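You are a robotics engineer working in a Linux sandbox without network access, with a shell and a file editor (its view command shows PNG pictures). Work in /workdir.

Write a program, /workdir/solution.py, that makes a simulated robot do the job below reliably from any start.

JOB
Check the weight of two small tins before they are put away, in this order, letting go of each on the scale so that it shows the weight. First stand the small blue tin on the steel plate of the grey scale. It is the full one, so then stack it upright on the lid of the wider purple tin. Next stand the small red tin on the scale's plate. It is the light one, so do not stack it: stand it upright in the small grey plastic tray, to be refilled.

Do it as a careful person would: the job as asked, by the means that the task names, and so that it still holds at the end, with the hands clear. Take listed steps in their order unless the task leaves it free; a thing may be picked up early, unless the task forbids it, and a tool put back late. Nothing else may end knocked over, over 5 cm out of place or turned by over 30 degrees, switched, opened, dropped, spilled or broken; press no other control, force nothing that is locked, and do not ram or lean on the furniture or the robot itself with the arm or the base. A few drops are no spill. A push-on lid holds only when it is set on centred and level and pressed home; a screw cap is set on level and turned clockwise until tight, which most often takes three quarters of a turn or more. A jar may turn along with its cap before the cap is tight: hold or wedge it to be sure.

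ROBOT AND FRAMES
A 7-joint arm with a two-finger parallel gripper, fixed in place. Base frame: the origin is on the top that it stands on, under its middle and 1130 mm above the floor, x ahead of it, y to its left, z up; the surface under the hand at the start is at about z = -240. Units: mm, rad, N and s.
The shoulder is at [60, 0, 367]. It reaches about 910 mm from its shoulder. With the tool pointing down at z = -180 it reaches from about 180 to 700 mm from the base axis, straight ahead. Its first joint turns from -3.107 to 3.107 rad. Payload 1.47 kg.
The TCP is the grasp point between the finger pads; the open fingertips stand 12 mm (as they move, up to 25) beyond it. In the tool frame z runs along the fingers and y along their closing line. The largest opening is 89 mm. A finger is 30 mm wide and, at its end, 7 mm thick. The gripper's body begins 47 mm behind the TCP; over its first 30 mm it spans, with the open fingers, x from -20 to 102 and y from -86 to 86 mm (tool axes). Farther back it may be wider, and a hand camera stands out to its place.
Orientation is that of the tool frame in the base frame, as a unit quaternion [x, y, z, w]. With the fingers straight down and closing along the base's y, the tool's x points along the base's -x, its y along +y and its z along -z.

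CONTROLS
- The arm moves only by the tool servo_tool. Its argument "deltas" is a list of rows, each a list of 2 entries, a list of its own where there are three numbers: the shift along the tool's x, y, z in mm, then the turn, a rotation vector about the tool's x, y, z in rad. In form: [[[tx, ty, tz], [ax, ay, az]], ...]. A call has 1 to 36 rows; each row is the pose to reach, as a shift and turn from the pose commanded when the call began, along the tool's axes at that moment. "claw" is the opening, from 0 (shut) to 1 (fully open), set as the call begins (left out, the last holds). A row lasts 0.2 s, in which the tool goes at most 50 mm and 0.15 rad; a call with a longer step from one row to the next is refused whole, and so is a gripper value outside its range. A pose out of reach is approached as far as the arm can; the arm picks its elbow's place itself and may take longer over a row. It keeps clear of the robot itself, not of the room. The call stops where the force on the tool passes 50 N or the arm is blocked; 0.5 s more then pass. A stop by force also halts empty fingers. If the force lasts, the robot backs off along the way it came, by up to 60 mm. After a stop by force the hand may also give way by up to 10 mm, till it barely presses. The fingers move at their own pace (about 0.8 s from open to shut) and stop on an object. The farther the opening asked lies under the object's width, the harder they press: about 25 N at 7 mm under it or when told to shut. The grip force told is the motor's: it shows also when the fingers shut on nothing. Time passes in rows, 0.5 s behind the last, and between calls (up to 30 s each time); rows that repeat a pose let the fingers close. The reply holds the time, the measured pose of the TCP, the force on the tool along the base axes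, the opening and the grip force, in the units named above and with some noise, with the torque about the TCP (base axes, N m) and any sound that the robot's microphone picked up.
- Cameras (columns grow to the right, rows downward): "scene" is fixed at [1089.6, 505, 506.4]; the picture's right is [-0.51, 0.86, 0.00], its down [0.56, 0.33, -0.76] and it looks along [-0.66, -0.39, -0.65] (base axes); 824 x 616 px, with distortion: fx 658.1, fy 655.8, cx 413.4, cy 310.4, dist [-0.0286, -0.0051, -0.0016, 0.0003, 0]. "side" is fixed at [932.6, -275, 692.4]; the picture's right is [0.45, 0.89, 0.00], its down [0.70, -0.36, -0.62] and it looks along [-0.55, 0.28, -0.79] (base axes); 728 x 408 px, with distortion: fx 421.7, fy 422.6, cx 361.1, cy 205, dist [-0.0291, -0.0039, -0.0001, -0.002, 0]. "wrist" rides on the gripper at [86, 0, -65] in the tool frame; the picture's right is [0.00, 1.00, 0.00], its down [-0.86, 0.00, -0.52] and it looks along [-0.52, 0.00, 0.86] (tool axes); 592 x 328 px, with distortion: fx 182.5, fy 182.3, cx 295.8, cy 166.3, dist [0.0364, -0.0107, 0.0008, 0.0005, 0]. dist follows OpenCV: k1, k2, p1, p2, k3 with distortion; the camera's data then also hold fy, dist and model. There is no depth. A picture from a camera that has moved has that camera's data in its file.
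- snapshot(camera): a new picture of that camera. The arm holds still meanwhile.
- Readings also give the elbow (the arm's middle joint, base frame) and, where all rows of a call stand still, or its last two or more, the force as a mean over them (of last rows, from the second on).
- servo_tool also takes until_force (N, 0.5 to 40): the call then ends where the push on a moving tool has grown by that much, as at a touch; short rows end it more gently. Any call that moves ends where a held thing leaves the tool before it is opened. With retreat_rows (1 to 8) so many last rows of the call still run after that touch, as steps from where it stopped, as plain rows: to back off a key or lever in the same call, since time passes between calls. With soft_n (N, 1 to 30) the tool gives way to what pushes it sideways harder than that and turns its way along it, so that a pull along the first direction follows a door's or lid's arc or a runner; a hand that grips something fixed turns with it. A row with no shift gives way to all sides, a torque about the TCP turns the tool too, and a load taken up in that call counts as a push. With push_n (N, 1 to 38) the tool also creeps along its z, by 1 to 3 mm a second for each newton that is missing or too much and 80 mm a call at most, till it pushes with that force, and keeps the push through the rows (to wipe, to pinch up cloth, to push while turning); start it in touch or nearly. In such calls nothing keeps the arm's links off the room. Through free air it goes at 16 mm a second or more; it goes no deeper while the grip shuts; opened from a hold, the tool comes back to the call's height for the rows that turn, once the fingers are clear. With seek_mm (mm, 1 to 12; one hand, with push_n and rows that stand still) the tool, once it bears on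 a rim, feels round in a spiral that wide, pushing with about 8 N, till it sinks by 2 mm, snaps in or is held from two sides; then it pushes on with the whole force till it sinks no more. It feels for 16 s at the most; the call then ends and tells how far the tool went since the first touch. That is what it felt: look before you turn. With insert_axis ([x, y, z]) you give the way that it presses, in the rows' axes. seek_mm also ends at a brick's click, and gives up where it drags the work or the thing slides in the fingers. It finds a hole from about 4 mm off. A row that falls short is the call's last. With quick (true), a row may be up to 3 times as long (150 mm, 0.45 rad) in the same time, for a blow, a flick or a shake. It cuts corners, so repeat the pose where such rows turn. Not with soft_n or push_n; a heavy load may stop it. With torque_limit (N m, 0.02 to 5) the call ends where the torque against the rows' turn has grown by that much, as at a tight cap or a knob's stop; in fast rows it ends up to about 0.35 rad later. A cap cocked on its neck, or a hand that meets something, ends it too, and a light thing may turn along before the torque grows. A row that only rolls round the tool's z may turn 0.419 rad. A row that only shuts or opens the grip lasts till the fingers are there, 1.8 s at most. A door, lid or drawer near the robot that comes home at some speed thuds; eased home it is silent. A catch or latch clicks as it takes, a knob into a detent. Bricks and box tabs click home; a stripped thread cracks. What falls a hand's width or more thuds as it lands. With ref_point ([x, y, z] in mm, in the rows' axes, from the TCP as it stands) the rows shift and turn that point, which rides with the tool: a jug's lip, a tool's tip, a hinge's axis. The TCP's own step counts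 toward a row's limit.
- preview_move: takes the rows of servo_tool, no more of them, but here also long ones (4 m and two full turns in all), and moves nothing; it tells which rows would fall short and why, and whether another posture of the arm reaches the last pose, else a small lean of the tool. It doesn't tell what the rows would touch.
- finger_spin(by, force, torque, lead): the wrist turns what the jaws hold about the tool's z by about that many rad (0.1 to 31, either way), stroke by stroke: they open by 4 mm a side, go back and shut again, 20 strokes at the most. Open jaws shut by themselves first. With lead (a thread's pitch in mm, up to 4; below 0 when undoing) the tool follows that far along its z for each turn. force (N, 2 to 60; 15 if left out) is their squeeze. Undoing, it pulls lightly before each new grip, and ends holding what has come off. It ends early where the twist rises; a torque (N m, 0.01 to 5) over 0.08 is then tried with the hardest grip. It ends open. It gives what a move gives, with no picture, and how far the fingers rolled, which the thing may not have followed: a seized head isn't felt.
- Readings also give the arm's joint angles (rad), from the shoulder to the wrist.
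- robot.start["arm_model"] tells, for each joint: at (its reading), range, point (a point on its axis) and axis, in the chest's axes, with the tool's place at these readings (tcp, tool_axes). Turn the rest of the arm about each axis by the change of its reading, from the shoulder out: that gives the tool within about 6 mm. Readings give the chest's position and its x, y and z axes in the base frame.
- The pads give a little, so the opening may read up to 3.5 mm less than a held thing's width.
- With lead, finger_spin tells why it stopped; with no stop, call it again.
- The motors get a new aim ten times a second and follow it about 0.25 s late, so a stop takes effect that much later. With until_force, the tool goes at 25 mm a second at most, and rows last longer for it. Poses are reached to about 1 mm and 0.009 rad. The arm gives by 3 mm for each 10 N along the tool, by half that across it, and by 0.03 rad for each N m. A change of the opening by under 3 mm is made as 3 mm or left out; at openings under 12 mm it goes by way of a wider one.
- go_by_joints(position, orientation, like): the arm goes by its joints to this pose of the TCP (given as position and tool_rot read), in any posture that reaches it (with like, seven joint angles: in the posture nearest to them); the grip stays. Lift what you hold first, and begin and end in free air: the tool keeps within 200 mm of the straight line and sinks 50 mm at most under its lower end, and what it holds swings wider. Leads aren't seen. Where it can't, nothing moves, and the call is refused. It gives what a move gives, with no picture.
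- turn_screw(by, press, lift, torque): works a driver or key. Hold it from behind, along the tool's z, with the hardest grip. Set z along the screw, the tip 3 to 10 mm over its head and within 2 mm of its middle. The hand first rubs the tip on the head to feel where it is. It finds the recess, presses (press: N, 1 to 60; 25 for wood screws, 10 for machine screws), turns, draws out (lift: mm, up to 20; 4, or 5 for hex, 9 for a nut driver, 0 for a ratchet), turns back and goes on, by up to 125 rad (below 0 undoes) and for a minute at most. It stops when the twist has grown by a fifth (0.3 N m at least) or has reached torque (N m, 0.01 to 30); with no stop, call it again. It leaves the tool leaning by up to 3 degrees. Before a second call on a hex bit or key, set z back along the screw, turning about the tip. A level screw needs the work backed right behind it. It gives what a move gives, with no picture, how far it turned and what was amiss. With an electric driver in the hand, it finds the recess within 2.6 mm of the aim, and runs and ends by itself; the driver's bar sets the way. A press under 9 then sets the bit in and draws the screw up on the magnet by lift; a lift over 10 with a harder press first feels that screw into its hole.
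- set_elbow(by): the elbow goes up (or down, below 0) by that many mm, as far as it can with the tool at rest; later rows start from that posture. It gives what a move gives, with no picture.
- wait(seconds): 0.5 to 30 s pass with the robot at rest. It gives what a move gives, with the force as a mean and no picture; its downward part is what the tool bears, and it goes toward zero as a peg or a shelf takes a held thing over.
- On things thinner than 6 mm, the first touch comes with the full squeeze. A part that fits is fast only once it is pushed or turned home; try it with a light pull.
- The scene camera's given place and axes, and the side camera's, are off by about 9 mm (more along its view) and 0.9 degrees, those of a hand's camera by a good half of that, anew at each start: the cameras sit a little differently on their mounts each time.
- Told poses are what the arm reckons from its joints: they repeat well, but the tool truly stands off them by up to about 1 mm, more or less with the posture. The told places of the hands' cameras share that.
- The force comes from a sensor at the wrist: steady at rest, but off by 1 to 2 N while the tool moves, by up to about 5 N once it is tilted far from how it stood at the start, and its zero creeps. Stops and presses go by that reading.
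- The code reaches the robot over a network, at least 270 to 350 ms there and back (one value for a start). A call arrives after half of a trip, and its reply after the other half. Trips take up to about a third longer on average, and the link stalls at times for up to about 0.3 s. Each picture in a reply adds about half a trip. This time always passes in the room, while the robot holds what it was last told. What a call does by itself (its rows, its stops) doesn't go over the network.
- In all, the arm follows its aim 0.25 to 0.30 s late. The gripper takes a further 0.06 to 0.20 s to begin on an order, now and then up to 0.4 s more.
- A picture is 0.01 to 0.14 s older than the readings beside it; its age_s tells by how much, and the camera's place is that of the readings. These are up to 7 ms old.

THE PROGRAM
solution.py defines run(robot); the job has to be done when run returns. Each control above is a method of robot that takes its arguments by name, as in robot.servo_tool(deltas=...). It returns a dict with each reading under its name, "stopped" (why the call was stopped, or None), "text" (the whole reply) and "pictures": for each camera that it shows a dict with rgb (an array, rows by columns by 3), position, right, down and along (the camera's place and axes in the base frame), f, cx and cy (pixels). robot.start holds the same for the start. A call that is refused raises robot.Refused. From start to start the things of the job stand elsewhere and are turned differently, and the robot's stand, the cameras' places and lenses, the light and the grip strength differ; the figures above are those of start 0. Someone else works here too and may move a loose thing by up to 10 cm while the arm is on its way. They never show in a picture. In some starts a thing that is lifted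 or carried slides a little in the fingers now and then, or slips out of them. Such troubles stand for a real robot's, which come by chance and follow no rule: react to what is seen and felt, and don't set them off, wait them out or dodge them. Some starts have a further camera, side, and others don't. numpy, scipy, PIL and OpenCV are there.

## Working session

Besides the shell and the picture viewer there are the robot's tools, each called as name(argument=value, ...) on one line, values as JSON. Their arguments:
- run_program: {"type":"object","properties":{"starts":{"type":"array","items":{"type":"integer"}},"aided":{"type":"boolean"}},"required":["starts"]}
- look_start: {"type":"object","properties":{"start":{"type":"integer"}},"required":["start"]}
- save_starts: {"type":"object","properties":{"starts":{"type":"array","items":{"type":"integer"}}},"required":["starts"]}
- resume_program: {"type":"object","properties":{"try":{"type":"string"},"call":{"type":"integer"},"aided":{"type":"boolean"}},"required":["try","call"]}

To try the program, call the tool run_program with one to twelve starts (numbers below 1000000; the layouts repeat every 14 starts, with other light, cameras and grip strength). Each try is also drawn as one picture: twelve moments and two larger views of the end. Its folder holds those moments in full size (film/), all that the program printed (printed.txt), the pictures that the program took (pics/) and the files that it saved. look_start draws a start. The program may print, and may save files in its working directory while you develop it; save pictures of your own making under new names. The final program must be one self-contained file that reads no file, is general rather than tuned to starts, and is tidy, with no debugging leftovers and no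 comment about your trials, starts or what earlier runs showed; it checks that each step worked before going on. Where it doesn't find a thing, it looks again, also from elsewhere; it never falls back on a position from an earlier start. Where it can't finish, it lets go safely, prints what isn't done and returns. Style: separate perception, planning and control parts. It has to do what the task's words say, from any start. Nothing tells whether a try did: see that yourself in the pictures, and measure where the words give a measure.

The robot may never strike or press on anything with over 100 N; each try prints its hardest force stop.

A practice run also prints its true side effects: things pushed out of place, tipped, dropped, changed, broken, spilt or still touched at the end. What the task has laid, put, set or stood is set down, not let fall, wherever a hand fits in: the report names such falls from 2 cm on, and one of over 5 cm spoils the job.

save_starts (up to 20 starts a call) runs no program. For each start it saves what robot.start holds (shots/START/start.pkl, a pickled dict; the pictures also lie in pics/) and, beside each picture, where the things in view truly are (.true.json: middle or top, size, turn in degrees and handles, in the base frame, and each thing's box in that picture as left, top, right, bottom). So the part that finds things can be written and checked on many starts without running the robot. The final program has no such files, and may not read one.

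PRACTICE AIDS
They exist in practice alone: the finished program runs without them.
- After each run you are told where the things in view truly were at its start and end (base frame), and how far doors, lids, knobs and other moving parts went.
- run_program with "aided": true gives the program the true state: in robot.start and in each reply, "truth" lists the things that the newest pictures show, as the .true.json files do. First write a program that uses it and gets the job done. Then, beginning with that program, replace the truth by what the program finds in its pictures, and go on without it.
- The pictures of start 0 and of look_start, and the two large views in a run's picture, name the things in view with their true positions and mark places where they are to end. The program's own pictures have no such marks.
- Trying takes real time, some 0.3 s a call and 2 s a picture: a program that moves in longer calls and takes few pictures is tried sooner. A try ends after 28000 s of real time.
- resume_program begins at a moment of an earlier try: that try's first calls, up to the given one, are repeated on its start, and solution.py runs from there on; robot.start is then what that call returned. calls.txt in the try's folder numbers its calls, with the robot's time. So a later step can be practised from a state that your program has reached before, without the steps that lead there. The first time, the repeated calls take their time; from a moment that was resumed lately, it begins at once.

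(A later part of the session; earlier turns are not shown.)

```bash
cd /workdir && cat src/e_eyes.py src/f_plan.py
```

```text
# ======================================================================================
# Perception: looking
# ======================================================================================

def fingertip(opening):
    """How far the fingertips stand beyond the TCP."""
    return np.interp(opening, [0, 74, FULL_OPENING], [25, 19, 13])


def hide_hand(view, opening):
    """Leave the fingers and the palm out of a picture of the hand camera."""
    half, tip = opening / 2, fingertip(opening)
    parts = [box_corners((-20, -60, -60), (22, 60, -45))]
    for side in (-1, 1):
        parts.append(box_corners((-17, side * half, -50), (17, side * (half + 13), tip)))
        parts.append(box_corners((-17, side * half, -60), (17, side * (half + 44), -22)))
    for part in parts:
        view.hide(view.hand.world(part), 6)


def without_things(view, things):
    """A copy of a view that leaves out what these things cover."""
    view = copy.copy(view)
    view.valid = view.valid.copy()
    for thing in things:
        view.hide(thing.world(thing.shape.outline * 1.05), 3)
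    return view


def find_all(shapes, views, bench):
    """Those of these shapes that the views show standing on the bench."""
    found = [find_standing(shape, views, Room.LOW, Room.HIGH, bench) for shape in shapes]
    return {thing.shape: thing for thing in found if thing and thing.score > thing.shape.sure}


def fit_closely(thing, view):
    """The pose nearby that best fits the part of a thing which a view shows. Too small a part scores 0."""
    thing = climb(thing, lambda centres, axes: view_scores(thing.shape, centres, axes, view)[0], [3, 3, 0, 0, 0, 0.03])
    shown = view_scores(thing.shape, thing.centre[None], thing.axes[None], view)[1][0]
    return replace(thing, score=thing.score * (shown > 0.25))


def find_near(thing, view, supports):
    """A thing as a close view shows it, at its last known place or standing on one of the supports, else None."""
    shape, same = thing.shape, fit_closely(thing, view)
    moved = best_of(find_standing(shape, [view], *support) for support in supports)
    if moved and moved.score > max(shape.sure, same.score + 0.06):
        return moved
    return same if same.score > max(0.9 * shape.sure, 0.53) else None


def find_anyhow(shape, views, supports):
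    """A thing on one of the supports, else None. A tin that is carried about may also lean or lie there."""
    found = best_of(find_standing(shape, views, *support) for support in supports)
    if shape in CARRIED:
        low, high, bench = supports[0]
        starts = [found] + [find_fallen(shape, views, low, high, bench + rise) for rise in (0, 40)]
        fallen = best_of(refine(start, views, [3, 3, 5, 0.1, 0.1, 0.1], rounds=14) for start in starts if start)
        if fallen and (found is None or fallen.score > found.score + (0.02 if fallen.tilt > UPRIGHT else 0.06)):
            found = fallen
    return found if found and found.score > shape.sure else None


class Hold:
    """A tin in the hand. Where its paint showed when it was gripped tells later how far it has slid down."""

    def __init__(self, tin, view, width):
        self.tin, self.width = tin.within(view.hand), width
        self.tin.centre[1] = 0
        tin, (points, normals) = self.tin.carried_by(view.hand), tin.shape.skin
        paint, seen = view.sample(view.cue(tin.shape.colour), tin.world(points)[None])
        shown = (seen[0] > 0) & ((unit(tin.local(view.placed()[0]) - points) * normals).sum(1) > 0.2)
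        self.points, self.paint = points[shown], paint[0, shown]

    def follow(self, view):
        """Update the tin's place in the hand, if the picture shows it clearly."""
        tin = self.tin.carried_by(view.hand)
        slides = np.outer(np.arange(-6, 42, 0.5), -UP)
        paint, seen = view.sample(view.cue(tin.shape.colour), tin.world(self.points) + slides[:, None])
        count = seen.sum(1, keepdims=True) + 1.0
        now, then = (seen * (x - (x * seen).sum(1, keepdims=True) / count) for x in (paint, self.paint))
        likeness = (now * then).sum(1) / np.sqrt((now ** 2).sum(1) * (then ** 2).sum(1) + 1)
        if likeness.max() > 0.5:
            self.tin = Thing(tin.centre + slides[likeness.argmax()], tin.axes, tin.shape, likeness.max()).within(view.hand)


class Eyes:
    """The cameras, and what is known about how each sits on its mount."""

    def __init__(self, robot):
        self.robot, start = robot, robot.start
        self.mounts = {camera: np.zeros(6) for camera in start["pictures"]}
        self.hand = tool_frame(start).within(View("wrist", start["pictures"]["wrist"], None).told)
        self.first = [self._view(camera, picture, start["opening"]) for camera, picture in start["pictures"].items()]

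    def look(self, opening, camera="wrist"):
        return self._view(camera, self.robot.snapshot(camera=camera)["pictures"][camera], opening)

    def overview(self):
        return [self.look(None, camera) for camera in self.mounts if camera != "wrist"]

    def _view(self, camera, picture, opening):
        view = View(camera, picture, self.mounts[camera])
        if camera == "wrist":
            view.hand = self.hand.carried_by(view.told)
            hide_hand(view, opening)
        return view


# ======================================================================================
# Planning
#
# A hand pose is an array (x, y, z, heading, lean): the TCP, the heading of the hand's
# camera side, and how far the fingers lean from straight down towards that heading.
# Its turn is that heading, counted from the arm's own direction.
# ======================================================================================

SHOULDER = np.array([60.0, 0.0, 367.0])
WRIST_REACH = 644.0
TURN_LIMIT, SIDE_LEAN_LIMIT, LEAN_RANGE = 2.9, 0.3, (-0.55, 0.85)
TURNS = np.radians(np.arange(-160, 161, 10))
PALM_ROOM, ROCKS_BACK = 39.0, 0.6
BLOCKED = 1e4


def azimuth(points):
    """Heading of points as seen from the arm's first joint."""
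    return np.arctan2(points[..., 1] - SHOULDER[1], points[..., 0] - SHOULDER[0])


def turn_of(poses):
    return poses[..., 3] - azimuth(poses)


def polar_pose(bearing, radius, z, turn, lean):
    return np.r_[SHOULDER[:2] + radius * level(bearing)[:2], z, bearing + turn, lean]


def shifted(pose, shift):
    return pose + np.r_[shift, 0, 0]


def tool_axes(poses):
    """The tool's x, y and z axes, as columns."""
    out, lean = level(poses[..., 3]), poses[..., 4:]
    x, z = out * np.cos(lean) + UP * np.sin(lean), out * np.sin(lean) - UP * np.cos(lean)
    return np.stack([x, np.cross(z, x), z], -1)


def hand_frame(pose):
    return Frame(pose[:3], tool_axes(pose))


def carried_points(poses, points):
    """Where points of the tool frame are at each pose."""
    return poses[..., None, :3] + points @ tool_axes(poses).swapaxes(-1, -2)


def trace(waypoints, step, turn_step):
    """Poses along straight legs between waypoints, without the first, no more than a step apart."""
    poses = []
    for start, end in zip(waypoints[:-1], waypoints[1:]):
        leg = end - start
        count = int(max(np.linalg.norm(leg[:3]) / step, np.linalg.norm(leg[3:]) / turn_step)) + 1
        poses.append(np.linspace(start, end, count + 1)[1:])
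    return np.concatenate(poses)


def wrist_links(poses):
    """The middle of the arm's last link, and the centre of its wrist."""
    along, offset = tool_axes(poses)[..., 2], poses[..., :3] - SHOULDER
    outward = unit(offset - along * (offset * along).sum(-1, keepdims=True))
    return poses[..., :3] - 232 * along - 38 * outward, poses[..., :3] - 247 * along - 76 * outward


def strain(poses):
    """What poses cost the arm: little in an easy posture, BLOCKED out of reach."""
    stretch = np.linalg.norm(wrist_links(poses)[1] - SHOULDER, axis=-1)
    turn = turn_of(poses)
    cost = 2 * np.abs(turn) + 300 * (poses[..., 4] * np.sin(turn)) ** 2 + 25 * ramp(stretch, WRIST_REACH - 14, WRIST_REACH) ** 2
    return np.where((stretch > WRIST_REACH) | (np.abs(turn) > TURN_LIMIT), BLOCKED, cost)


def hand_balls(opening):
    """Balls that fill the hand, as rows (x, y, z, radius, clearance wanted) in the tool frame."""
    half, tip = opening / 2, fingertip(opening)
    side = [(x, half + 4, tip - 4, 4, 5) for x in (-11, 0, 11)]
    side += [(x, half + 7, z, 7, 6) for x in (-9, 9) for z in (tip - 14, -18)]
    side += [(0, half + 14, -37, 14, 9), (0, half + 26, -60, 16, 12), (0, 58, -82, 17, 14),
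             (4, 28, -72, 25, 12), (0, 12, -115, 40, 18)]
    middle = [(4, 0, -72, 25, 12), (0, 0, -160, 42, 18), (0, 0, -200, 39, 18), (0, 0, -250, 39, 18),
              (-40, 0, -99, 22, 16), (0, -45, -165, 12, 16), (60, 0, -105, 17, 16), (93, 0, -80, 26, 16)]
    return np.r_[side, np.multiply(side, (1, -1, 1, 1, 1)), middle]


def risk(tightness):
    return np.where(tightness > 1.15, BLOCKED, 250 * tightness ** 2)


def holding_poses(centres, held, lean):
    """Hand poses that bring a held tin's middle to each of these places with each of the TURNS."""
    poses = np.zeros((len(centres), len(TURNS), 5))
    poses[..., 3], poses[..., 4] = azimuth(centres)[:, None] + TURNS, lean
    poses[..., :3] = centres[:, None] - tool_axes(poses) @ held.centre
    return poses


def upright_grips(tin):
    """Ways to hold a standing tin from above: poses, the tin in the tool frame, and what that costs."""
    shape = tin.shape
    for lean, depth, short in itertools.product(np.radians([-16, -8, 0, 8, 15, 22, 28, 33]), (24, 16, 9, 3), (0, 8, 15)):
        fits = (shape.radius - short) * abs(np.sin(lean)) + depth * np.cos(lean) < PALM_ROOM
        if fits and (short == 0 or lean > 0.45):
            axes = tool_axes(np.array([0, 0, 0, 0, lean])).T
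            held = Thing(axes @ [short, 0, depth - shape.lift], axes, shape)
            yield holding_poses(tin.centre[None], held, lean)[0], held, 40 * lean ** 2 + 0.035 * (24 - depth) ** 2 + 1.5 * short


def fallen_grips(tin):
    """The same for a tin that leans or lies: by its wall, or else by its lid and bottom."""
    axis, bearing = tin.axes[:, 2], azimuth(tin.centre)
    turns = wrap(np.arctan2(axis[1], axis[0]) - bearing + np.arange(4) * np.pi / 2)
    if abs(axis[2]) > 0.2:
        turns = TURNS[::4] if axis[2] < -np.cos(UPRIGHT) else turns[::2]
    for turn, lean, short in itertools.product(turns, (-0.45, -0.28, 0, 0.28, 0.55, 0.8), (0, 10)):
        pose = np.r_[tin.centre, bearing + turn, lean]
        along = tool_axes(pose)[:, 2]
        pose = shifted(pose, -along * (short + max(tin.shape.depth_along(along @ axis) - PALM_ROOM, 0)))
        yield pose[None], tin.within(hand_frame(pose)), 20 * lean ** 2 + 1.5 * short


def righting_costs(axes, outward):
    """What is left to do after a tin with these axes is let go on the bench.

    One that leans a little rocks back to stand. One that lies is best left with its lid
    away from the arm, since the hand can then tip it up.
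    """
    tilt = np.arccos(np.clip(axes[..., 2], -1, 1))
    lying = 260 - 60 * (axes * outward).sum(-1) + 150 * (np.abs(tilt - np.pi / 2) > 0.42)
    return np.where(tilt < ROCKS_BACK, 300 * tilt ** 2, lying)


class Planner:
    """Chooses where to grip, let go, look and pass. It steers away from poses that have failed."""

    DETOUR = 400

    def __init__(self, room):
        self.room, self.failed = room, []

    def site(self, target, tin):
        """A target as a thing. Target None stands for the free spots of the bench nearest to a tin."""
        if target is not None:
            return self.room.things[target]
        places, under = self.room.open_places, np.r_[tin.centre[:2], self.room.bench]
        awkward = 3 * np.maximum(np.abs(flat_distance(places, SHOULDER) - 500) - 70, 0)
        taken = np.min([thing.gap(places + 10 * UP) for thing in self.room.things.values() if thing.shape is not tin.shape], 0) < 60
        nearest = np.argsort(flat_distance(places, under) + awkward + BLOCKED * taken)[:24]
        return Thing(under, np.eye(3), Bench(places[nearest] - under))

    def grasp(self, tin, target, now):
        """The pose in which to grip a tin, and where that takes it: to the target, or else to the bench (None)."""
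        least, best = BLOCKED, None
        for stop, detour in ((target, 0), (None, self.DETOUR)):
            site = self.site(stop, tin)
            for poses, held, cost in (upright_grips if tin.tilt < UPRIGHT else fallen_grips)(tin):
                costs = detour + cost + self._stance_costs(poses, tin.shape) + 2 * np.abs(poses[:, 3:] - now[3:]).sum(1)
                if costs.min() < least:
                    onward = self._releases(held, site, (0,))[1].min(0)
                    costs += (onward + 8 * np.abs(turn_of(poses)[:, None] - TURNS)).min(1)
                    if costs.min() < least:
                        least, best = costs.min(), (poses[costs.argmin()], stop)
        if best is None:
            raise Trouble(f"no clear grip of the {tin.shape.name} was found")
        return best

    def release(self, held, site, now):
        """The pose in which a held tin just meets the site where it is to be let go."""
        poses, costs = self._releases(held, site, (0, -0.06, 0.06, -0.12, 0.12))
        costs += 4 * np.abs(TURNS - turn_of(now))
        if costs.min() >= BLOCKED:
            raise Trouble(f"the {held.shape.name} cannot be set on the {site.shape.name} as it is held")
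        return poses.reshape(-1, 5)[costs.argmin()]

    def hover(self, pose, top, held):
        """The pose straight above, with the fingers or the held tin clear of a height and of small clutter."""
        if held is None:
            return shifted(pose, (top + 45 - pose[2]) * UP)
        return shifted(pose, (max(top + 25, self.room.bench + 65) - held.carried_by(hand_frame(pose)).foot) * UP)

    def viewpoint(self, hover, target, opening, held):
        """A pose at or near a hover from which the held tin does not hide the target."""
        backs = (50, 35, 20, 0) if isinstance(target, Tin) else (0,)
        return self._first_clear([shifted(hover, -back * level(hover[3])) for back in backs], opening, held)

    def clear_above(self, pose, opening, held):
        return self._first_clear([shifted(pose, rise * UP) for rise in range(0, 300, 30)], opening, held)

    def path(self, start, goal, opening, held):
        """Waypoints that lead up, across on a short and low way that is clear, and down."""
        ways = [[start, goal]]
        for end, out in itertools.product((start, goal), ring(8)):
            ways.append([start, shifted(end, 120 * out), goal])
        lengths = [flat_distance(way[1:], way[:-1]).sum() for way in ways]
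        options = [(0.25 * length + rise, way, rise) for way, length in zip(ways, lengths) for rise in range(0, 400, 15)]
        ends = self._crowding(np.array([start, goal]), opening, held)
        least, best = BLOCKED, None
        for cost, way, rise in sorted(options, key=lambda option: option[0]):
            if cost >= least:
                break
            across = np.array(way)
            across[:, 2] = max(start[2], goal[2]) + rise
            poses = trace([*across, goal], 14, 0.1)
            cost += 4 * risk(max(self._crowding(poses, opening, held).max() - min(ends.max(), 0.7), 0))
            cost += BLOCKED * (strain(poses) >= BLOCKED).any()
            if cost < least:
                least, best = cost, [*across, goal]
        if best is None or risk(ends[1]) >= BLOCKED:
            raise Trouble("no clear path was found")
        return best

    def _releases(self, held, site, slants):
        """Poses that set a held tin down, by spot and lean, then by turn, and their costs."""
        axis, spots, on_bench = held.axes[:, 2], site.shape.spots, isinstance(site.shape, Bench)
        upright = np.arctan2(axis[0], -axis[2])
        leans = upright + np.r_[slants, [-0.4, 0.4, -upright] if on_bench else []]
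        poses, costs = [np.zeros((1, len(TURNS), 5))], [np.full((1, len(TURNS)), BLOCKED)]
        for lean in np.unique(np.clip(leans, *LEAN_RANGE)):
            cosine = np.clip(axis @ [np.sin(lean), 0, -np.cos(lean)], -1, 1)
            if on_bench or np.arccos(cosine) < UPRIGHT:
                centres = site.world(spots) + held.shape.depth_along(cosine) * UP
                these = holding_poses(centres, held, lean)
                cost = self._stance_costs(these, held.shape)
                cost += risk(self._load_tightness(shifted(these[:, :1], 20 * UP), held, [held.shape, site.shape], 10))
                cost += (0.3 * flat_distance(spots, 0) + 0.35 * np.maximum(flat_distance(centres, SHOULDER) - 620, 0))[:, None]
                cost += (righting_costs(tool_axes(these) @ axis, level(azimuth(these))) if on_bench
                         else 3000 * np.arccos(cosine) ** 2)
                poses.append(these)
                costs.append(cost)
        return np.concatenate(poses), np.concatenate(costs)

    def _stance_costs(self, poses, shape):
        """What it costs to stand at these poses with the fingers open round a tin."""
        costs = strain(poses) + BLOCKED * (np.abs(poses[..., 4] * np.sin(turn_of(poses))) > SIDE_LEAN_LIMIT)
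        free = costs < BLOCKED
        costs[free] += risk(self._tightness(poses[free], FULL_OPENING, [shape]))
        for pose in self.failed:
            costs += 60 * np.exp(-(((poses - pose) / [25, 25, 25, 0.4, 0.3]) ** 2).sum(-1))
        return costs

    def _first_clear(self, poses, opening, held):
        poses = np.array(poses)
        return poses[np.argmin(risk(self._crowding(poses, opening, held)) + strain(poses) + 5 * np.arange(len(poses)))]

    def _crowding(self, poses, opening, held):
        """Tightness of the hand together with what it holds."""
        if held is None:
            return self._tightness(poses, opening, [])
        return np.maximum(self._tightness(poses, opening, [held.shape]), self._load_tightness(poses, held, [held.shape], 18))

    def _tightness(self, poses, opening, without):
        """0 where the hand keeps all the clearances that it wants, 1 where it would touch something."""
        balls = hand_balls(opening)
        centres = np.concatenate([carried_points(poses, balls[:, :3]), np.stack(wrist_links(poses), -2)], -2)
        radii, wanted = np.r_[balls[:, 3], 42, 52], np.r_[balls[:, 4], 20, 20]
        return np.maximum(1 - (self.room.gaps(centres, without) - radii) / wanted, 0).max(-1)

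    def _load_tightness(self, poses, held, without, wanted):
        gaps = self.room.gaps(carried_points(poses, held.world(held.shape.outline)), without)
        return np.maximum(1 - gaps / wanted, 0).max(-1)


def sweep_poses(bearings, height):
    """Overlapping views of the bench, from changing sides so that they also true the camera."""
    stances = itertools.cycle([(590, 0, 0.3), (490, 0.9, 0.14), (590, 0, 0.3), (490, -0.9, 0.14)])
    return [polar_pose(bearing, radius, height, turn, lean) for bearing, (radius, turn, lean) in zip(bearings, stances)]


def poses_around(point, height):
    """Views that show a place and what stands round it."""
    bearing, radius = azimuth(point), np.clip(flat_distance(point, SHOULDER), 480, 700)
    return [polar_pose(bearing + aside, radius + out, height, 0, 0.3)
            for aside, out in ((0, -100), (-0.1, -20), (0, 30), (0.12, -20))]
```

```bash
cd /workdir && cat src/g_arm.py src/h_job.py
```

```text
# ======================================================================================
# Control: the arm
# ======================================================================================

class Arm:
    """The robot, commanded in hand poses."""

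    ROWS = 30

    def __init__(self, robot):
        self.robot, self.reading = robot, robot.start

    @property
    def tool(self):
        return tool_frame(self.reading)

    @property
    def opening(self):
        return self.reading["opening"]

    @property
    def pose(self):
        tool, joints = self.tool, self.reading["joint angles"]
        about = azimuth(tool.centre) - joints[4] - joints[6]
        heading = about + wrap(np.arctan2(tool.axes[0, 1], -tool.axes[1, 1]) - about)
        return np.r_[tool.centre, heading, np.arctan2(tool.axes[2, 0], -tool.axes[2, 2])]

    @property
    def is_twisted(self):
        """Whether the elbow has swung far out to one side."""
        return abs(self.reading["joint angles"][2]) > 0.5

    def is_at(self, pose, distance, angle):
        error = hand_frame(pose).within(self.tool)
        return np.linalg.norm(error.centre) < distance and Rotation.from_matrix(error.axes).magnitude() < angle

    def move(self, waypoints, step):
        """Go through free air, and make sure of having arrived."""
        goal = waypoints[-1]
        for way in (waypoints, [goal]):
            stopped = self._follow(trace([self.pose, *way], step, 0.12))
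            if stopped:
                raise Trouble(f"a move was {stopped}")
            if self.is_at(goal, 3.0, 0.025):
                return
            if not self.is_at(goal, 25.0, 0.2):
                break
        if not self.is_at(goal, 6.0, 0.04):
            raise Trouble("the arm fell short of a pose")

    def rise(self, height):
        self.move([shifted(self.pose, height * UP)], 20)

    def feel(self, above, goal, force, gentle=0.0):
        """Go down from above a pose, more slowly over the last stretch; return whether something ended that early."""
        slow = shifted(goal, gentle * UP)
        poses = np.r_[trace([self.pose, above, slow], 5, 0.02), trace([slow, goal], 2.5, 0.02)]
        return bool(self._follow(poses, until_force=force))

    def set_opening(self, opening):
        self._call("servo_tool", deltas=[[[0, 0, 0], [0, 0, 0]]], claw=float(opening / FULL_OPENING))

    def wait(self, seconds):
        self._call("wait", seconds=seconds)

    def straighten(self, pose):
        """Go to a pose in free air by the joints, so as to end with the elbow up and the wrist untwisted."""
        like = np.array([azimuth(pose), 0.5, 0, 2.0, 0, 0.4, -turn_of(pose)])
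        turn = Rotation.from_matrix(tool_axes(pose)).as_quat()
        self._call("go_by_joints", position=pose[:3].tolist(), orientation=turn.tolist(), like=like.tolist())

    def _follow(self, poses, **options):
        for first in range(0, len(poses), self.ROWS):
            part, tool = poses[first:first + self.ROWS], self.tool
            turns = Rotation.from_matrix(tool.axes.T @ tool_axes(part)).as_rotvec()
            stopped = self._call("servo_tool", deltas=np.stack([tool.local(part[:, :3]), turns], 1).tolist(), **options)
            if stopped or not self.is_at(part[-1], 25.0, 0.2):
                return stopped
        return None

    def _call(self, control, **arguments):
        try:
            self.reading = getattr(self.robot, control)(**arguments)
        except self.robot.Refused as refusal:
            raise Trouble(f"{control} was refused: {refusal}") from refusal
        return self.reading["stopped"]


# ======================================================================================
# Control: the job
# ======================================================================================

STEPS = ((BLUE, SCALE), (BLUE, PURPLE), (RED, SCALE), (RED, TRAY))
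SURVEY_HEIGHT, SEARCH_HEIGHT = NOMINAL_BENCH + 410, NOMINAL_BENCH + 210
SWEEP, WIDE_SWEEP = np.linspace(1.05, -0.4, 8), np.linspace(-0.7, 1.4, 9)
SQUEEZE, WEIGHING_TIME, ATTEMPTS = 18.0, 2.0, 14


class Job:
    """Carries out the steps, looking before each touch and checking after it."""

    def __init__(self, robot):
        self.arm, self.eyes = Arm(robot), Eyes(robot)
        self.room = self.plan = self.hold = None

    @property
    def held(self):
        """The held tin in the tool frame, if any."""
        return self.hold and self.hold.tin

    def has_tin(self):
        return self.hold is not None and abs(self.arm.opening - self.hold.width) < 7

    def check_hold(self):
        if not self.has_tin():
            raise Trouble(f"the {self.held.shape.name} has left the hand")

    # Looking

    def look(self):
        """A picture of the hand camera. A held tin is followed in it, then left out of it."""
        view = self.eyes.look(self.arm.opening)
        if self.hold is None:
            return view
        self.check_hold()
        self.hold.follow(view)
        return without_things(view, [self.held.carried_by(view.hand)])

    def views_from(self, poses):
        views = []
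        for pose in poses:
            if self.plan:
                self.travel(self.plan.clear_above(pose, self.arm.opening, self.held))
            else:
                self.arm.move([pose], 45)
            views.append(self.look())
        return views

    def survey(self):
        """Look over the bench from high above: true the cameras, find the things and map the rest."""
        self.arm.rise(SURVEY_HEIGHT + 60 - self.arm.pose[2])
        poses = sweep_poses(SWEEP, SURVEY_HEIGHT)
        self.arm.straighten(shifted(poses[0], 60 * UP))
        views = self.views_from(poses)
        bench = true_cameras(views, self.eyes.first, NOMINAL_BENCH, Room.LOW, Room.HIGH)
        things = find_all(SHAPES, views + self.eyes.first, bench)
        if len(things) < len(SHAPES):
            again = self.views_from(sweep_poses(WIDE_SWEEP, SURVEY_HEIGHT + 40))
            things.update(find_all([shape for shape in SHAPES if shape not in things], again + self.eyes.overview(), bench))
        for shape in SHAPES:
            if shape not in things:
                raise Trouble(f"the {shape.name} was not found")
        views += self.views_from(poses_around(things[TRAY].centre, SURVEY_HEIGHT))
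        self.room = Room(bench, *stereo_points(views, bench, Room.LOW, Room.HIGH), things.values())
        self.plan = Planner(self.room)

    def uncovered(self, shape, view):
        """A view without the tins that may stand on a thing."""
        loose = [tin for tin in CARRIED if self.hold is None or tin is not self.held.shape]
        return without_things(view, [self.room.things[tin] for tin in loose if shape not in CARRIED])

    def locate(self, *shapes):
        """Find things again, from here or else from elsewhere; return whether all are where they were."""
        view, in_place = self.look(), True
        for shape in shapes:
            known = self.room.things[shape]
            supports = self.room.supports(shape, known.centre - 130, known.centre + 130)
            found = find_near(known, self.uncovered(shape, view), supports) or self.search(shape, known.centre)
            in_place &= np.linalg.norm(found.centre - known.centre) < 12
            self.room.note(found)
        return in_place

    def search(self, shape, last):
        """Look for a thing round where it last was, then all over the bench."""
        height = SEARCH_HEIGHT - (50 if self.hold else 0)
        for poses, low, high in ((poses_around(last, height), last - 200, last + 200),
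                                 (sweep_poses(WIDE_SWEEP, height + 90), Room.LOW, Room.HIGH)):
            views = [self.uncovered(shape, view) for view in self.views_from(poses) + self.eyes.overview()]
            found = find_anyhow(shape, views, self.room.supports(shape, low, high))
            if found:
                return found
        raise Trouble(f"the {shape.name} is nowhere to be seen")

    def close_in(self, shape, stance):
        """Go to the pose that `stance` plans for a thing, until the thing is seen in place from there."""
        for _ in range(4):
            self.travel(stance())
            if self.locate(shape):
                return
        raise Trouble(f"the {shape.name} is never where it was last seen")

    def stands_on(self, shape, target):
        self.locate(shape, target)
        return self.room.carrier(self.room.things[shape]) is target

    # Moving

    def travel(self, goal):
        """Go to a pose by a clear path. Wide turns swing the elbow out, so the empty hand makes them by the joints."""
        now = self.arm.pose
        if self.hold is None and (self.arm.is_twisted or abs(turn_of(goal) - turn_of(now)) > 1.0):
            bearing = np.clip(azimuth(now), -0.2, 1.0)
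            self.follow_path(polar_pose(bearing, 540, SURVEY_HEIGHT, turn_of(now), 0))
            self.arm.straighten(polar_pose(bearing, 540, SURVEY_HEIGHT, turn_of(goal), 0))
        self.follow_path(goal)

    def follow_path(self, goal):
        self.arm.move(self.plan.path(self.arm.pose, goal, self.arm.opening, self.held), 25 if self.hold else 45)

    def descend(self, hover, goal, force, gentle=0.0):
        """Feel the way down from a hover; return whether something was met."""
        if not self.arm.is_at(hover, 14, 0.06):
            self.travel(hover)
        return self.arm.feel(hover, goal, force, gentle)

    def fail_at(self, pose, text):
        self.plan.failed.append(pose)
        raise Trouble(text)

    # Handling

    def pick(self, shape, target):
        """Take a tin up. Return where that grip can take it: to the target, or only to the bench (None)."""
        def plan():
            tin = self.room.things[shape]
            pose, stop = self.plan.grasp(tin, target, self.arm.pose)
            return self.plan.hover(pose, tin.top, None), pose, stop

        self.close_in(shape, lambda: plan()[0])
        tin, (hover, pose, stop) = self.room.things[shape], plan()
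        if self.descend(hover, pose, 6) or not self.arm.is_at(pose, 5, 0.04):
            self.fail_at(pose, f"the hand did not get down round the {shape.name}")
        width = 2 * shape.depth_along(np.round(tin.axes[:, 2] @ tool_axes(pose)[:, 1]))
        self.arm.set_opening(width - SQUEEZE)
        if abs(self.arm.opening - width) > 7:
            self.fail_at(pose, f"the fingers did not close on the {shape.name}")
        self.hold = Hold(tin, self.eyes.look(self.arm.opening), self.arm.opening)
        self.arm.move([self.plan.hover(self.arm.pose, tin.foot, self.held)], 15)
        return stop

    def place(self, target):
        """Set the held tin down by touch, on a target or on the bench (None), and let go of it."""
        name, here = self.held.shape.name, self.held.carried_by(self.arm.tool)

        def plan():
            site = self.plan.site(target, here)
            pose = self.plan.release(self.held, site, self.arm.pose)
            return self.plan.hover(pose, site.top, self.held), pose

        if target:
            self.close_in(target, lambda: self.plan.viewpoint(plan()[0], target, self.arm.opening, self.held))
        hover, pose = plan()
        touched = self.descend(hover, shifted(pose, (-12 if target else -25) * UP), 4, gentle=22)
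        self.check_hold()
        if not touched or self.arm.pose[2] > pose[2] + (16 if target else 45):
            self.fail_at(pose, f"the {name} did not come to rest where it should")
        self.let_go(self.held.carried_by(hand_frame(pose)))

    def let_go(self, tin):
        """Open the hand round a tin that is borne, and rise clear of it."""
        self.arm.set_opening(FULL_OPENING)
        self.hold = None
        if tin.tilt < ROCKS_BACK:
            tin = Thing(np.r_[tin.centre[:2], tin.foot + tin.shape.lift], np.eye(3), tin.shape)
        self.room.note(tin)
        self.arm.move([self.plan.hover(self.arm.pose, tin.top, None)], 15)

    def recover(self):
        """Get clear of whatever was met. If the tin has left the hand, find where it has come to rest."""
        lost = None if self.has_tin() else self.held
        if not self.has_tin():
            self.hold = None
            self.arm.set_opening(FULL_OPENING)
        if self.arm.pose[2] < SEARCH_HEIGHT:
            self.arm.rise(40 if self.hold else 70)
        if lost:
            self.arm.wait(2.0)
            self.room.note(self.search(lost.shape, self.arm.tool.centre))

    def transfer(self, shape, target):
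        """Stand a tin on a target. One that has fallen over, or sits badly in the hand, goes by way of the bench."""
        stop, setbacks, upset = target, 0, False
        for _ in range(ATTEMPTS):
            try:
                if upset:
                    self.recover()
                    upset = False
                if self.hold is None:
                    stop, setbacks = self.pick(shape, target), 0
                self.place(stop)
                if stop:
                    self.arm.wait(WEIGHING_TIME if target is SCALE else 0.5)
                    if not self.stands_on(shape, target):
                        raise Trouble(f"the {shape.name} does not stand on the {target.name}")
                    return
            except Trouble as trouble:
                print(f"Trying again: {trouble}.")
                setbacks, upset = setbacks + 1, True
                stop = stop if setbacks < 3 else None
        raise Trouble(f"{ATTEMPTS} attempts did not stand the {shape.name} on the {target.name}")

    def inspect(self, shape, target):
        """Look whether a tin still stands where it was put, and put it right if not."""
        tin = self.room.things[shape]
        above = self.plan.hover(np.r_[tin.centre, azimuth(tin.centre), 0], tin.top + 10, None)
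        self.travel(self.plan.clear_above(above, FULL_OPENING, None))
        if not self.stands_on(shape, target):
            self.transfer(shape, target)

    def withdraw(self):
        """End with the hand empty and clear, setting down first what it may still hold."""
        if self.has_tin():
            try:
                self.place(None)
            except Trouble:
                self.arm.feel(self.arm.pose, shifted(self.arm.pose, (self.room.bench - self.arm.pose[2]) * UP), 4)
        self.hold = None
        self.arm.set_opening(FULL_OPENING)
        self.arm.rise(max(SEARCH_HEIGHT + 60 - self.arm.pose[2], 0))


def run(robot):
    job, done = Job(robot), 0
    try:
        job.survey()
        for shape, target in STEPS:
            job.transfer(shape, target)
            done += 1
            print(f"Done: the {shape.name} was stood on the {target.name}.")
        job.inspect(BLUE, PURPLE)
    except Trouble as trouble:
        print(f"Stopped: {trouble}.")
        for shape, target in STEPS[done:] or [(BLUE, PURPLE)]:
            print(f"Not done: standing the {shape.name} on the {target.name}.")
    try:
        job.withdraw()
    except Trouble as trouble:
        print(f"The hand could not be withdrawn: {trouble}.")
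```

```bash
cd /workdir && ls runs | tail -30; cat ev.sh show.sh; cat dev/common.py; cat dev/logger.py; cat dev/inject.py
```

```text
004_start7
004_start8
005_start0
005_start11
005_start6
005_start7
005_start8
005_start9
006_start0
006_start11
006_start3
006_start6
006_start7
006_start8
007_start0
007_start9
008_start0
008_start11
008_start3
008_start6
008_start7
008_start8
008_start9
009_start1
009_start10
009_start12
009_start2
009_start3
009_start4
009_start5
#!/bin/bash
./show.sh $1 | grep "find_anyhow\|Trying\|Done\|Stopped\|INJECT\|Traceback\|Error\|could not\|TRUTH\|# grasp\|find_near.*None\|stopped\|claw" | awk '/claw/{print "  " $1, $4, $5, $7, $9; next} {print}' | awk '/TRUTH/{t=$0; next} {if(t!="") print t; t=""; if($0!=p) print; p=$0}' | sed -e 's/# //' -e 's/ hd=[-0-9]*//' -e 's/ [0-9.]*s / /' -e 's/ ax=\[0. 0. 1.\]//' | grep -v "^  [0-9]* .*} t=" | cut -c1-130
#!/bin/bash
# show.sh folder [from-line] : compact log
grep -v "^ *$" /workdir/runs/$1/printed.txt | sed -e 's/ q=\[[^]]*\]//' -e 's/servo rows=/s/' -e 's/, /,/g' -e 's/  */ /g' -e 's/\.0\b//g' -e 's/; the commanded.*//' -e 's/the force on the tool changed by as much as was asked/TOUCH/' | cut -c1-170
import sys,pickle,time,json,glob,os,types
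import numpy as np,cv2
np.set_printoptions(precision=2,suppress=True,linewidth=160)
S=types.ModuleType('S');sys.modules['S']=S
exec(compile(''.join(open(f).read() for f in sorted(glob.glob('/workdir/src/[a-z]_*.py'))),'solution','exec'),S.__dict__)
from scipy.spatial.transform import Rotation
NAMES={'scale':'scale pan','tray':'screw tray','purple tin':'tin of car wax','blue tin':'tin of metal polish','red tin':'tin of valve compound'}
def mkview(c,p,rd,mounts):
    v=S.View(c,p,mounts[c]);v.tcp=np.array(rd['position']);v.R=Rotation.from_quat(rd['tool_rot']).as_matrix()
    if c=='wrist':
        for sg in (-1,1):
            v.hide(v.tcp+np.r_[S.box_corners((-18,sg*42,-50),(18,sg*56,15)),S.box_corners((-18,sg*42,-60),(18,sg*88,-35))]@v.R.T,6)
        v.hide(v.tcp+S.box_corners((-20,-60,-60),(22,60,-45))@v.R.T,6)
    return v
def truth(s):
    th={}
    for f in glob.glob(f'shots/{s}/pics/*.true.json'):
        for t in json.load(open(f))['things']: th[t['name']]=t
    return th
def load(s,run=None):
    L=pickle.load(open(f'runs/{run}_start{s}/log.pkl','rb')) if run else []
    st=pickle.load(open(f'shots/{s}/start.pkl','rb'))
    mounts={n:np.zeros(6) for n in ('wrist','scene','side')};V={}
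    for tag,d in [('start',st)]+L:
        for c,p in d['pictures'].items(): V[tag if tag!='start' else 'start_'+c]=mkview(c,p,d.get('reading',d),mounts)
    return V,mounts,truth(s)
def err(th,T):
    if th is None: return '   none   '
    t=T[NAMES[th.shape.name]];c=np.array(t.get('centre',t.get('top')))
    return '%.2f/%5.1f'%(th.score,np.linalg.norm((th.centre-c)[:2]))
def cal(s,run):
    V,m,T=load(s,run);mm,bench=pickle.load(open(f'dev/c{run}_{s}.pkl','rb'))
    for k in m: m[k][:]=mm[k]
    return V,bench,T
def tthing(sh,T):
    t=T[NAMES[sh.name]];c=np.array(t.get('centre',t.get('top')),float);c[2]=-240+sh.lift
    return S.Thing(c,S.spun(np.radians(t['yaw'])),sh)
def crop(v,things,size=150,zoom=3,cols=((0,255,0),(255,0,255),(255,255,0))):
    c=v.project(things[0].centre);o=np.round(c).astype(int)-size//2
    M=np.array([[zoom,0,-o[0]*zoom+(zoom-1)/2],[0,zoom,-o[1]*zoom+(zoom-1)/2]],float)
    im=cv2.warpAffine(v.rgb,M,(size*zoom,size*zoom),flags=cv2.INTER_CUBIC)
    for th,col in zip(things,cols):
        eye=v.placed()[0]
        for p in th.shape.patches:
            if p.cue in('step','fall'):
                w=th.world(p.points);f=((eye-w)*(p.normals@th.axes.T)).sum(1)>0
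                for q in v.project(w[f]):
                    cv2.circle(im,tuple(np.round(M@np.r_[q,1]).astype(int).tolist()),1,col,-1)
    return im
def savegrid(ims,cols,name):
    while len(ims)%cols: ims.append(np.zeros_like(ims[0]))
    cv2.imwrite(name,np.vstack([np.hstack(ims[i:i+cols]) for i in range(0,len(ims),cols)])[...,::-1])
def heightmap(room,box=((150,-480),(900,620)),sc=2.5):
    lo,hi=np.array(box,float);n=((hi-lo)/sc).astype(int);H=np.zeros(n)
    p=room.points;p=p[((p[:,:2]>lo)&(p[:,:2]<hi-sc)).all(1)];c=((p[:,:2]-lo)/sc).astype(int)
    np.maximum.at(H,(c[:,0],c[:,1]),p[:,2]-room.bench)
    im=cv2.applyColorMap(np.uint8(np.clip(np.sqrt(H/380),0,1)*255),cv2.COLORMAP_TURBO)[...,::-1].copy();im[H==0]=0
    for t in room.things.values():
        o=(t.world(t.shape.outline)[:,:2]-lo)/sc
        cv2.polylines(im,[cv2.convexHull(np.round(o[:,::-1]).astype(np.int32))],True,(255,255,255),1)
    return im[::-1,::-1]
def replay(folder):
    """views (with final mounts) and readings of a logged run: list of (n, view, reading)"""
    log,mounts=pickle.load(open(folder+'/log.pkl','rb'));out=[];rd=None
    for n,(name,k,r) in enumerate(log):
        if 'tool_rot' in r: rd=r
        for c,p in r['pictures'].items():
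            p=dict(p);p['rgb']=cv2.imdecode(p['rgb'],cv2.IMREAD_COLOR)
            v=S.View(c,p,mounts[c])
            if c=='wrist':
                if n==0: hand=S.tool_frame(r).within(v.told)
                v.hand=hand.carried_by(v.told);S.hide_hand(v,rd['opening'])
            v.n=n;v.reading=rd;v.truth={t['name']:t for t in r.get('truth') or []};out.append(v)
    return out
def loadroom(folder):
    d=pickle.load(open(folder+'/room.pkl','rb'));sh={s.name:s for s in S.SHAPES}
    if len(d)==3: d=(d[0],np.load('/workdir/dev/bare%s.npy'%folder.split('start')[1]),d[1],d[2])
    bench,bare,pts,th=d
    return S.Room(bench,bare.astype(float),pts.astype(float),[S.Thing(c,a,sh[n]) for n,c,a in th])


# ---- development logging (not part of the final program) ----
import pickle as _pickle, time as _time, traceback as _tb
np.set_printoptions(precision=2, suppress=True, linewidth=200)
_LOG = []; _TRUTH = {}
_SHORT = {'tin of metal polish': 'blue', 'tin of valve compound': 'red', 'tin of car wax': 'purple', 'screw tray': 'tray', 'scale pan': 'scale'}
def _fmt(x):
    if isinstance(x, Thing):
        return '%s c=%s ax=%s hd=%.0f s=%.2f' % (x.shape.name, x.centre.round(1), x.axes[:, 2].round(2), np.degrees(np.arctan2(x.axes[1, 0], x.axes[0, 0])), x.score)
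    if isinstance(x, np.ndarray) and x.shape == (5,):
        return '%s turn %.0f lean %.0f' % (x[:3].round(1), np.degrees(x[3] - azimuth(x)), np.degrees(x[4]))
    if isinstance(x, list): return ' > '.join(_fmt(y) for y in x[1:-1])
    return str(x)
class _Spy:
    def __init__(s, robot):
        s._r = robot; s.start = robot.start; s.Refused = robot.Refused; s.n = 0
        _LOG.append(('start', {}, s._plain(robot.start))); s._truth(robot.start)
    def _plain(s, r):
        d = {k: v for k, v in dict(r).items() if k != 'pictures'}
        d['pictures'] = {c: {k: (cv2.imencode('.png', np.ascontiguousarray(v))[1] if k == 'rgb' else v) for k, v in dict(p).items()} for c, p in (r.get('pictures') or {}).items()}
        return d
    def _truth(s, r):
        for t in r.get('truth') or []:
            if t['name'] in _SHORT and ('centre' in t or t['name'] in ('scale pan', 'screw tray')):
                c = (tuple(t.get('centre', t.get('top'))), t.get('tilt'))
                old = _TRUTH.get(t['name'])
                if old is None or np.abs(np.subtract(old[0][:2], c[0][:2])).max() > 1.5 or old[1] != c[1] and None not in (old[1], c[1]):
                    print('      TRUTH', _SHORT[t['name']], c, t.get('yaw')); _TRUTH[t['name']] = c
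    def __getattr__(s, name):
        def call(**k):
            s.n += 1
            r = getattr(s._r, name)(**k)
            _LOG.append((name, k, s._plain(r)))
            if name == 'snapshot': print(' %d snap %s' % (s.n, k['camera']))
            else: print(' %d %s rows=%s %s t=%s p=%s F=%s op=%s/%s q=%s %s' % (s.n, name[:5], len(k.get('deltas', [])), {a: b for a, b in k.items() if a in ('claw', 'until_force')} or '', r.get('time'), r.get('position'), r.get('contact_force'), r.get('opening'), r.get('grasp_force'), np.round(r.get('joint angles'), 2), r.get('stopped') or ''))
            s._truth(r)
            return r
        return call
def _traced(owner, name, show=_fmt):
    f = owner[name] if isinstance(owner, dict) else getattr(owner, name)
    def g(*a, **k):
        t = _time.process_time()
        try: out = f(*a, **k)
        except Trouble as e:
            print('   #', name, 'TROUBLE', e); raise
        print('   #', name, '%.1fs' % (_time.process_time() - t), show(out) if name != 'follow' else _fmt(a[0].tin)); return out
    if isinstance(owner, dict): owner[name] = g
    else: setattr(owner, name, g)
for _n in ('find_near', 'true_cameras', 'find_anyhow'): _traced(globals(), _n)
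_traced(globals(), 'stereo_points', lambda o: len(o[1]))
_traced(Planner, 'grasp', lambda o: _fmt(o[0]) + ' ' + (o[1].name if o[1] else 'bench'))
_traced(Planner, 'release'); _traced(Hold, 'follow')
_traced(Planner, 'path', lambda o: 'z=%.0f vias=%d' % (o[0][2], len(o) - 3))
_room_init = Room.__init__
def _init(self, bench, bare, points, things):
    things = list(things)
    for t in things: print('   # survey', _fmt(t))
    _pickle.dump((bench, bare.astype(np.float32), points.astype(np.float32), [(t.shape.name, t.centre, t.axes) for t in things]), open('room.pkl', 'wb'))
    _room_init(self, bench, bare, points, things)
Room.__init__ = _init
_eyes_init = Eyes.__init__; _EYES = []
def _einit(self, robot):
    _eyes_init(self, robot); _EYES.append(self)
Eyes.__init__ = _einit
_run = run
def run(robot):
    try: _run(_Spy(robot))
    except Exception: print(_tb.format_exc())
    finally:
        _pickle.dump((_LOG, _EYES[0].mounts), open('log.pkl', 'wb')); print(' ' * 2500)

# ---- development: let the tin fall over edges, to practise the recovery ----
_JOB = []; _job_init = Job.__init__
def _jinit(self, robot):
    _job_init(self, robot); _JOB.append(self)
    self._rng = np.random.default_rng(int(np.asarray(robot.start['pictures']['scene']['rgb']).sum()) + SEED); self._due = False; self._left = DROPS
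Job.__init__ = _jinit
_transfer = Job.transfer
def _tr(self, shape, target):
    self._due = self._left > 0 and (target in WHICH); return _transfer(self, shape, target)
Job.transfer = _tr
_arm_follow = Arm._follow
def _dropping(self, poses, **options):
    job = _JOB[0]
    if job._due and job.hold and not options and flat_distance(poses[0], poses[-1]) > 100:
        under = carried_points(poses, job.held.centre[None])[:, 0]; under[:, 2] = job.room.bench + 15
        gaps = job.room.gaps(under, [job.held.shape])
        ok = np.flatnonzero((gaps > -6) & (gaps < 30) & (np.arange(len(poses)) > 1) & (np.arange(len(poses)) < len(poses) - 1))
        if len(ok):
            k = job._rng.choice(ok); job._due = False; job._left -= 1
            _arm_follow(self, poses[:k + 1]); width = self.opening
            print('   # INJECT drop at', under[k].round(), 'gap %.0f' % gaps[k])
            self.set_opening(FULL_OPENING); self.set_opening(width - 20)
            return 'stopped: the held thing left the tool (injected)'
    return _arm_follow(self, poses, **options)
Arm._follow = _dropping
SEED, DROPS, WHICH = 0, 4, (SCALE, PURPLE, TRAY)
```

```bash
cd /workdir && head -c 5000 runs/009_start5/printed.txt; ls runs/009_start5 runs/009_start5/pics | head -80
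```

```text
      TRUTH blue ((481.0, 279.0, -210.0), 0) 105.0
      TRUTH scale ((672.0, 191.0, -194.0), None) 135.0
      TRUTH purple ((403.0, 50.0, -215.0), 0) -135.0
      TRUTH red ((435.0, 438.0, -215.0), 0) 64.0
      TRUTH tray ((595.0, -214.0, -236.0), None) -130.0
 1 servo rows=6  t=2.1 p=[605.8, 208.6, 230.0] F=[0.0, -0.1, 0.0] op=88.7/0.1 q=[-0.35  0.68  0.91  1.66 -0.59  1.09 -2.42] 
 2 go_by rows=0  t=5.8 p=[354.0, 512.1, 230.6] F=[0.0, -0.1, 0.3] op=88.7/0.1 q=[ 1.19  0.34 -0.15  2.01  0.09  0.5  -0.06] 
 3 servo rows=2  t=7.1 p=[353.4, 511.7, 169.8] F=[-0.1, 0.1, 0.1] op=88.7/0.0 q=[ 1.16  0.45 -0.11  2.04  0.12  0.36 -0.09] 
 4 snap wrist
 5 servo rows=6  t=9.8 p=[386.1, 365.1, 169.7] F=[0.0, 0.0, 0.3] op=88.7/0.0 q=[ 0.71  0.26  0.1   2.24  0.17  0.57 -1.08] 
 6 snap wrist
 7 servo rows=10  t=13.2 p=[535.1, 349.9, 169.9] F=[-0.1, -0.1, 0.3] op=88.7/0.1 q=[ 0.88  0.46 -0.24  2.03  0.24  0.36 -0.17] 
 8 snap wrist
 9 servo rows=10  t=16.7 p=[505.7, 205.0, 171.0] F=[0.1, 0.2, 0.5] op=88.7/0.2 q=[ 1.14  0.34 -0.68  2.23  0.17  0.57  0.83] 
 10 snap wrist
 11 servo rows=6  t=19.4 p=[636.3, 128.4, 169.4] F=[-0.4, -0.1, 0.5] op=88.7/0.1 q=[ 0.55  0.48 -0.33  2.02  0.38  0.38 -0.27] 
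 12 snap wrist
 13 servo rows=6  t=22.1 p=[550.0, 7.5, 170.1] F=[-0.2, 0.0, 0.2] op=88.7/0.0 q=[ 0.2   0.26 -0.21  2.23  0.3   0.58 -1.17] 
 14 snap wrist
 15 servo rows=10  t=25.6 p=[638.8, -113.4, 170.3] F=[-0.4, 0.1, 0.3] op=88.7/0.1 q=[ 0.27  0.5  -0.46  2.01  0.5   0.41 -0.36] 
 16 snap wrist
 17 servo rows=10  t=29.0 p=[511.4, -190.4, 169.8] F=[0.0, -0.1, 0.2] op=88.7/0.1 q=[ 0.6   0.46 -0.97  2.22  0.46  0.61  0.63] 
 18 snap wrist
   # true_cameras 10.4s -244.96825298203856
 19 servo rows=6  t=61.7 p=[510.4, -380.5, 210.9] F=[0.0, 0.6, 0.4] op=88.7/0.1 q=[-0.06  0.46 -0.67  2.    0.54  0.52 -0.37] 
 20 snap wrist
 21 servo rows=10  t=65.2 p=[504.1, -207.0, 210.1] F=[0.1, 0.1, 0.5] op=88.7/0.1 q=[-0.04  0.2  -0.44  2.21  0.3   0.69 -1.16] 
 22 snap wrist
 23 servo rows=6  t=67.8 p=[641.3, -103.7, 210.2] F=[0.1, -0.3, 0.6] op=88.7/0.1 q=[ 0.29  0.42 -0.48  2.    0.38  0.49 -0.26] 
 24 snap wrist
 25 servo rows=6  t=70.5 p=[547.7, 44.1, 209.8] F=[0.0, 0.0, 0.5] op=88.7/0.1 q=[ 0.86  0.23 -0.74  2.22  0.08  0.66  0.89] 
 26 snap wrist
 27 servo rows=10  t=73.9 p=[614.7, 202.5, 209.3] F=[-0.3, -0.2, 0.7] op=88.7/0.1 q=[ 0.66  0.39 -0.32  2.02  0.25  0.46 -0.18] 
 28 snap wrist
 29 servo rows=10  t=77.4 p=[461.4, 281.9, 210.5] F=[0.2, -0.4, 0.7] op=88.7/0.0 q=[ 0.6   0.18 -0.02  2.21  0.18  0.68 -1.07] 
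 30 snap wrist
 31 servo rows=6  t=80.2 p=[438.3, 452.3, 210.6] F=[-0.1, -0.2, 0.5] op=88.7/0.0 q=[ 1.    0.37 -0.13  2.03  0.1   0.45 -0.07] 
 32 snap wrist
 33 servo rows=6  t=82.8 p=[265.2, 445.0, 210.2] F=[-0.1, 0.3, 0.7] op=88.7/0.0 q=[ 1.4   0.18 -0.23  2.21 -0.11  0.67  1.03] 
 34 snap wrist
 35 servo rows=10  t=86.2 p=[160.2, 582.1, 210.2] F=[0.0, -0.1, 0.3] op=88.7/0.1 q=[ 1.34  0.37  0.06  2.02 -0.05  0.45  0.03] 
 36 snap wrist
 37 snap scene
 38 snap side
Stopped: the purple tin was not found.
Not done: standing the blue tin on the scale.
Not done: standing the blue tin on the purple tin.
Not done: standing the red tin on the scale.
Not done: standing the red tin on the tray.
 39 servo rows=1 {'claw': 1.0} t=91.5 p=[160.2, 581.8, 210.3] F=[0.0, -0.2, 0.4] op=88.7/0.0 q=[ 1.34  0.37  0.06  2.02 -0.05  0.45  0.03] 
 40 servo rows=1  t=92.6 p=[160.2, 581.8, 210.3] F=[0.0, -0.1, 0.5] op=88.7/0.0 q=[ 1.34  0.37  0.06  2.02 -0.05  0.45  0.03] 
                                                                                                                                                                                                                                                                                                                                                                                                                                                                                                                                                                                                                                                                                                                                                                                                                                                                                                                                                                                                                                                                                                                                                                                                                                                                                                                                                                                                                                                                                            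                                                                       runs/009_start5:
calls.txt
film
film.png
log.pkl
pics
printed.txt
solution.py

runs/009_start5/pics:
000_scene.json
000_scene.png
000_side.json
000_side.png
000_wrist.json
000_wrist.png
005_wrist.json
005_wrist.png
007_wrist.json
007_wrist.png
010_wrist.json
010_wrist.png
012_wrist.json
012_wrist.png
015_wrist.json
015_wrist.png
017_wrist.json
017_wrist.png
020_wrist.json
020_wrist.png
022_wrist.json
022_wrist.png
025_wrist.json
025_wrist.png
027_wrist.json
027_wrist.png
030_wrist.json
030_wrist.png
032_wrist.json
032_wrist.png
035_wrist.json
035_wrist.png
037_wrist.json
037_wrist.png
040_wrist.json
040_wrist.png
042_wrist.json
042_wrist.png
045_wrist.json
045_wrist.png
046_scene.json
046_scene.png
047_side.json
047_side.png
```

```bash
cd /workdir && grep -H "true_cameras" runs/00[4-9]*/printed.txt | sed -e 's/printed.txt//' -e 's/  */ /g'; cat dev/p5.py; cat dev/v1.py
```

```text
runs/006_start0/: # true_cameras 9.6s -240.24025279185247
runs/006_start11/: # true_cameras 9.3s -239.51731873512273
runs/006_start3/: # true_cameras 9.3s -240.40864313305042
runs/006_start6/: # true_cameras 9.2s -240.38837439115503
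runs/006_start7/: # true_cameras 8.9s -240.99015323646802
runs/006_start8/: # true_cameras 9.3s -241.48033216636736
runs/007_start0/: # true_cameras 8.7s -240.6241808772064
runs/007_start9/: # true_cameras 8.2s -241.75684299030218
runs/008_start0/: # true_cameras 9.1s -240.16519010676535
runs/008_start11/: # true_cameras 9.2s -239.78235893081856
runs/008_start3/: # true_cameras 9.3s -241.90762542667468
runs/008_start6/: # true_cameras 9.0s -240.28206667125352
runs/008_start7/: # true_cameras 9.1s -240.81996075165426
runs/008_start8/: # true_cameras 9.3s -241.41417967101572
runs/008_start9/: # true_cameras 9.1s -241.79756080544047
runs/009_start1/: # true_cameras 9.1s -239.20094241592724
runs/009_start10/: # true_cameras 9.4s -242.009042092568
runs/009_start12/: # true_cameras 9.6s -238.7007719626987
runs/009_start2/: # true_cameras 9.7s -240.03113531487298
runs/009_start3/: # true_cameras 10.7s -240.73695447537608
runs/009_start4/: # true_cameras 9.8s -241.85894197876536
runs/009_start5/: # true_cameras 10.4s -244.96825298203856
from nearset import *
f=sys.argv[1];V=replay('runs/'+f);V=[v for v in V if v.n<19];T={}
for v in V: T.update(v.truth)
sh=S.PURPLE;t=tr(T,sh,-240)
print(V[0].mount)
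best=S.find_standing(sh,V,S.Room.LOW,S.Room.HIGH,-240);print(best and (best.centre,best.score),t.centre)
r=S.refine(t,V,[3,3,0,0,0,0]);print(r.centre,r.score);ims=[]
for v in V:
    sc,cov=(x[0] for x in S.view_scores(sh,r.centre[None],r.axes[None],v))
    if cov<.3: continue
    row=[]
    eye=v.placed()[0]
    for p in sh.patches:
        pts=r.world(p.points)[None];d=np.linalg.norm(eye-r.centre);span=max(1.3,1.2*d/v.matrix[0,0])
        val,seen=S.patch_values(p,pts,None if p.across is None else span*p.across[None],v)
        fa=S.ramp((S.unit(eye-pts[0])*p.normals).sum(1),.15,.5)*seen[0];row.append('%.2f(%d)'%((val[0]*fa).sum()/(fa.sum()+1e-6),fa.sum()))
    print(v.camera,v.n,'%.2f %.2f'%(sc,cov),*row);ims.append(crop(v,[r],size=80,zoom=3,cols=()))
savegrid(ims,5,'pics/v1.png')
from common import *
# show wrist pictures n of run with true outlines
ims=[]
for a in sys.argv[1:]:
    f,ns=a.split(':');V={v.n:v for v in replay('runs/'+f)}
    for n in map(int,ns.split(',')):
        im=V[n].rgb.copy();im=cv2.resize(im,(592,328));cv2.putText(im,f'{f} {n}',(5,15),0,.5,(0,255,0),1);ims.append(im)
savegrid(ims,2,'pics/v1.png')
```

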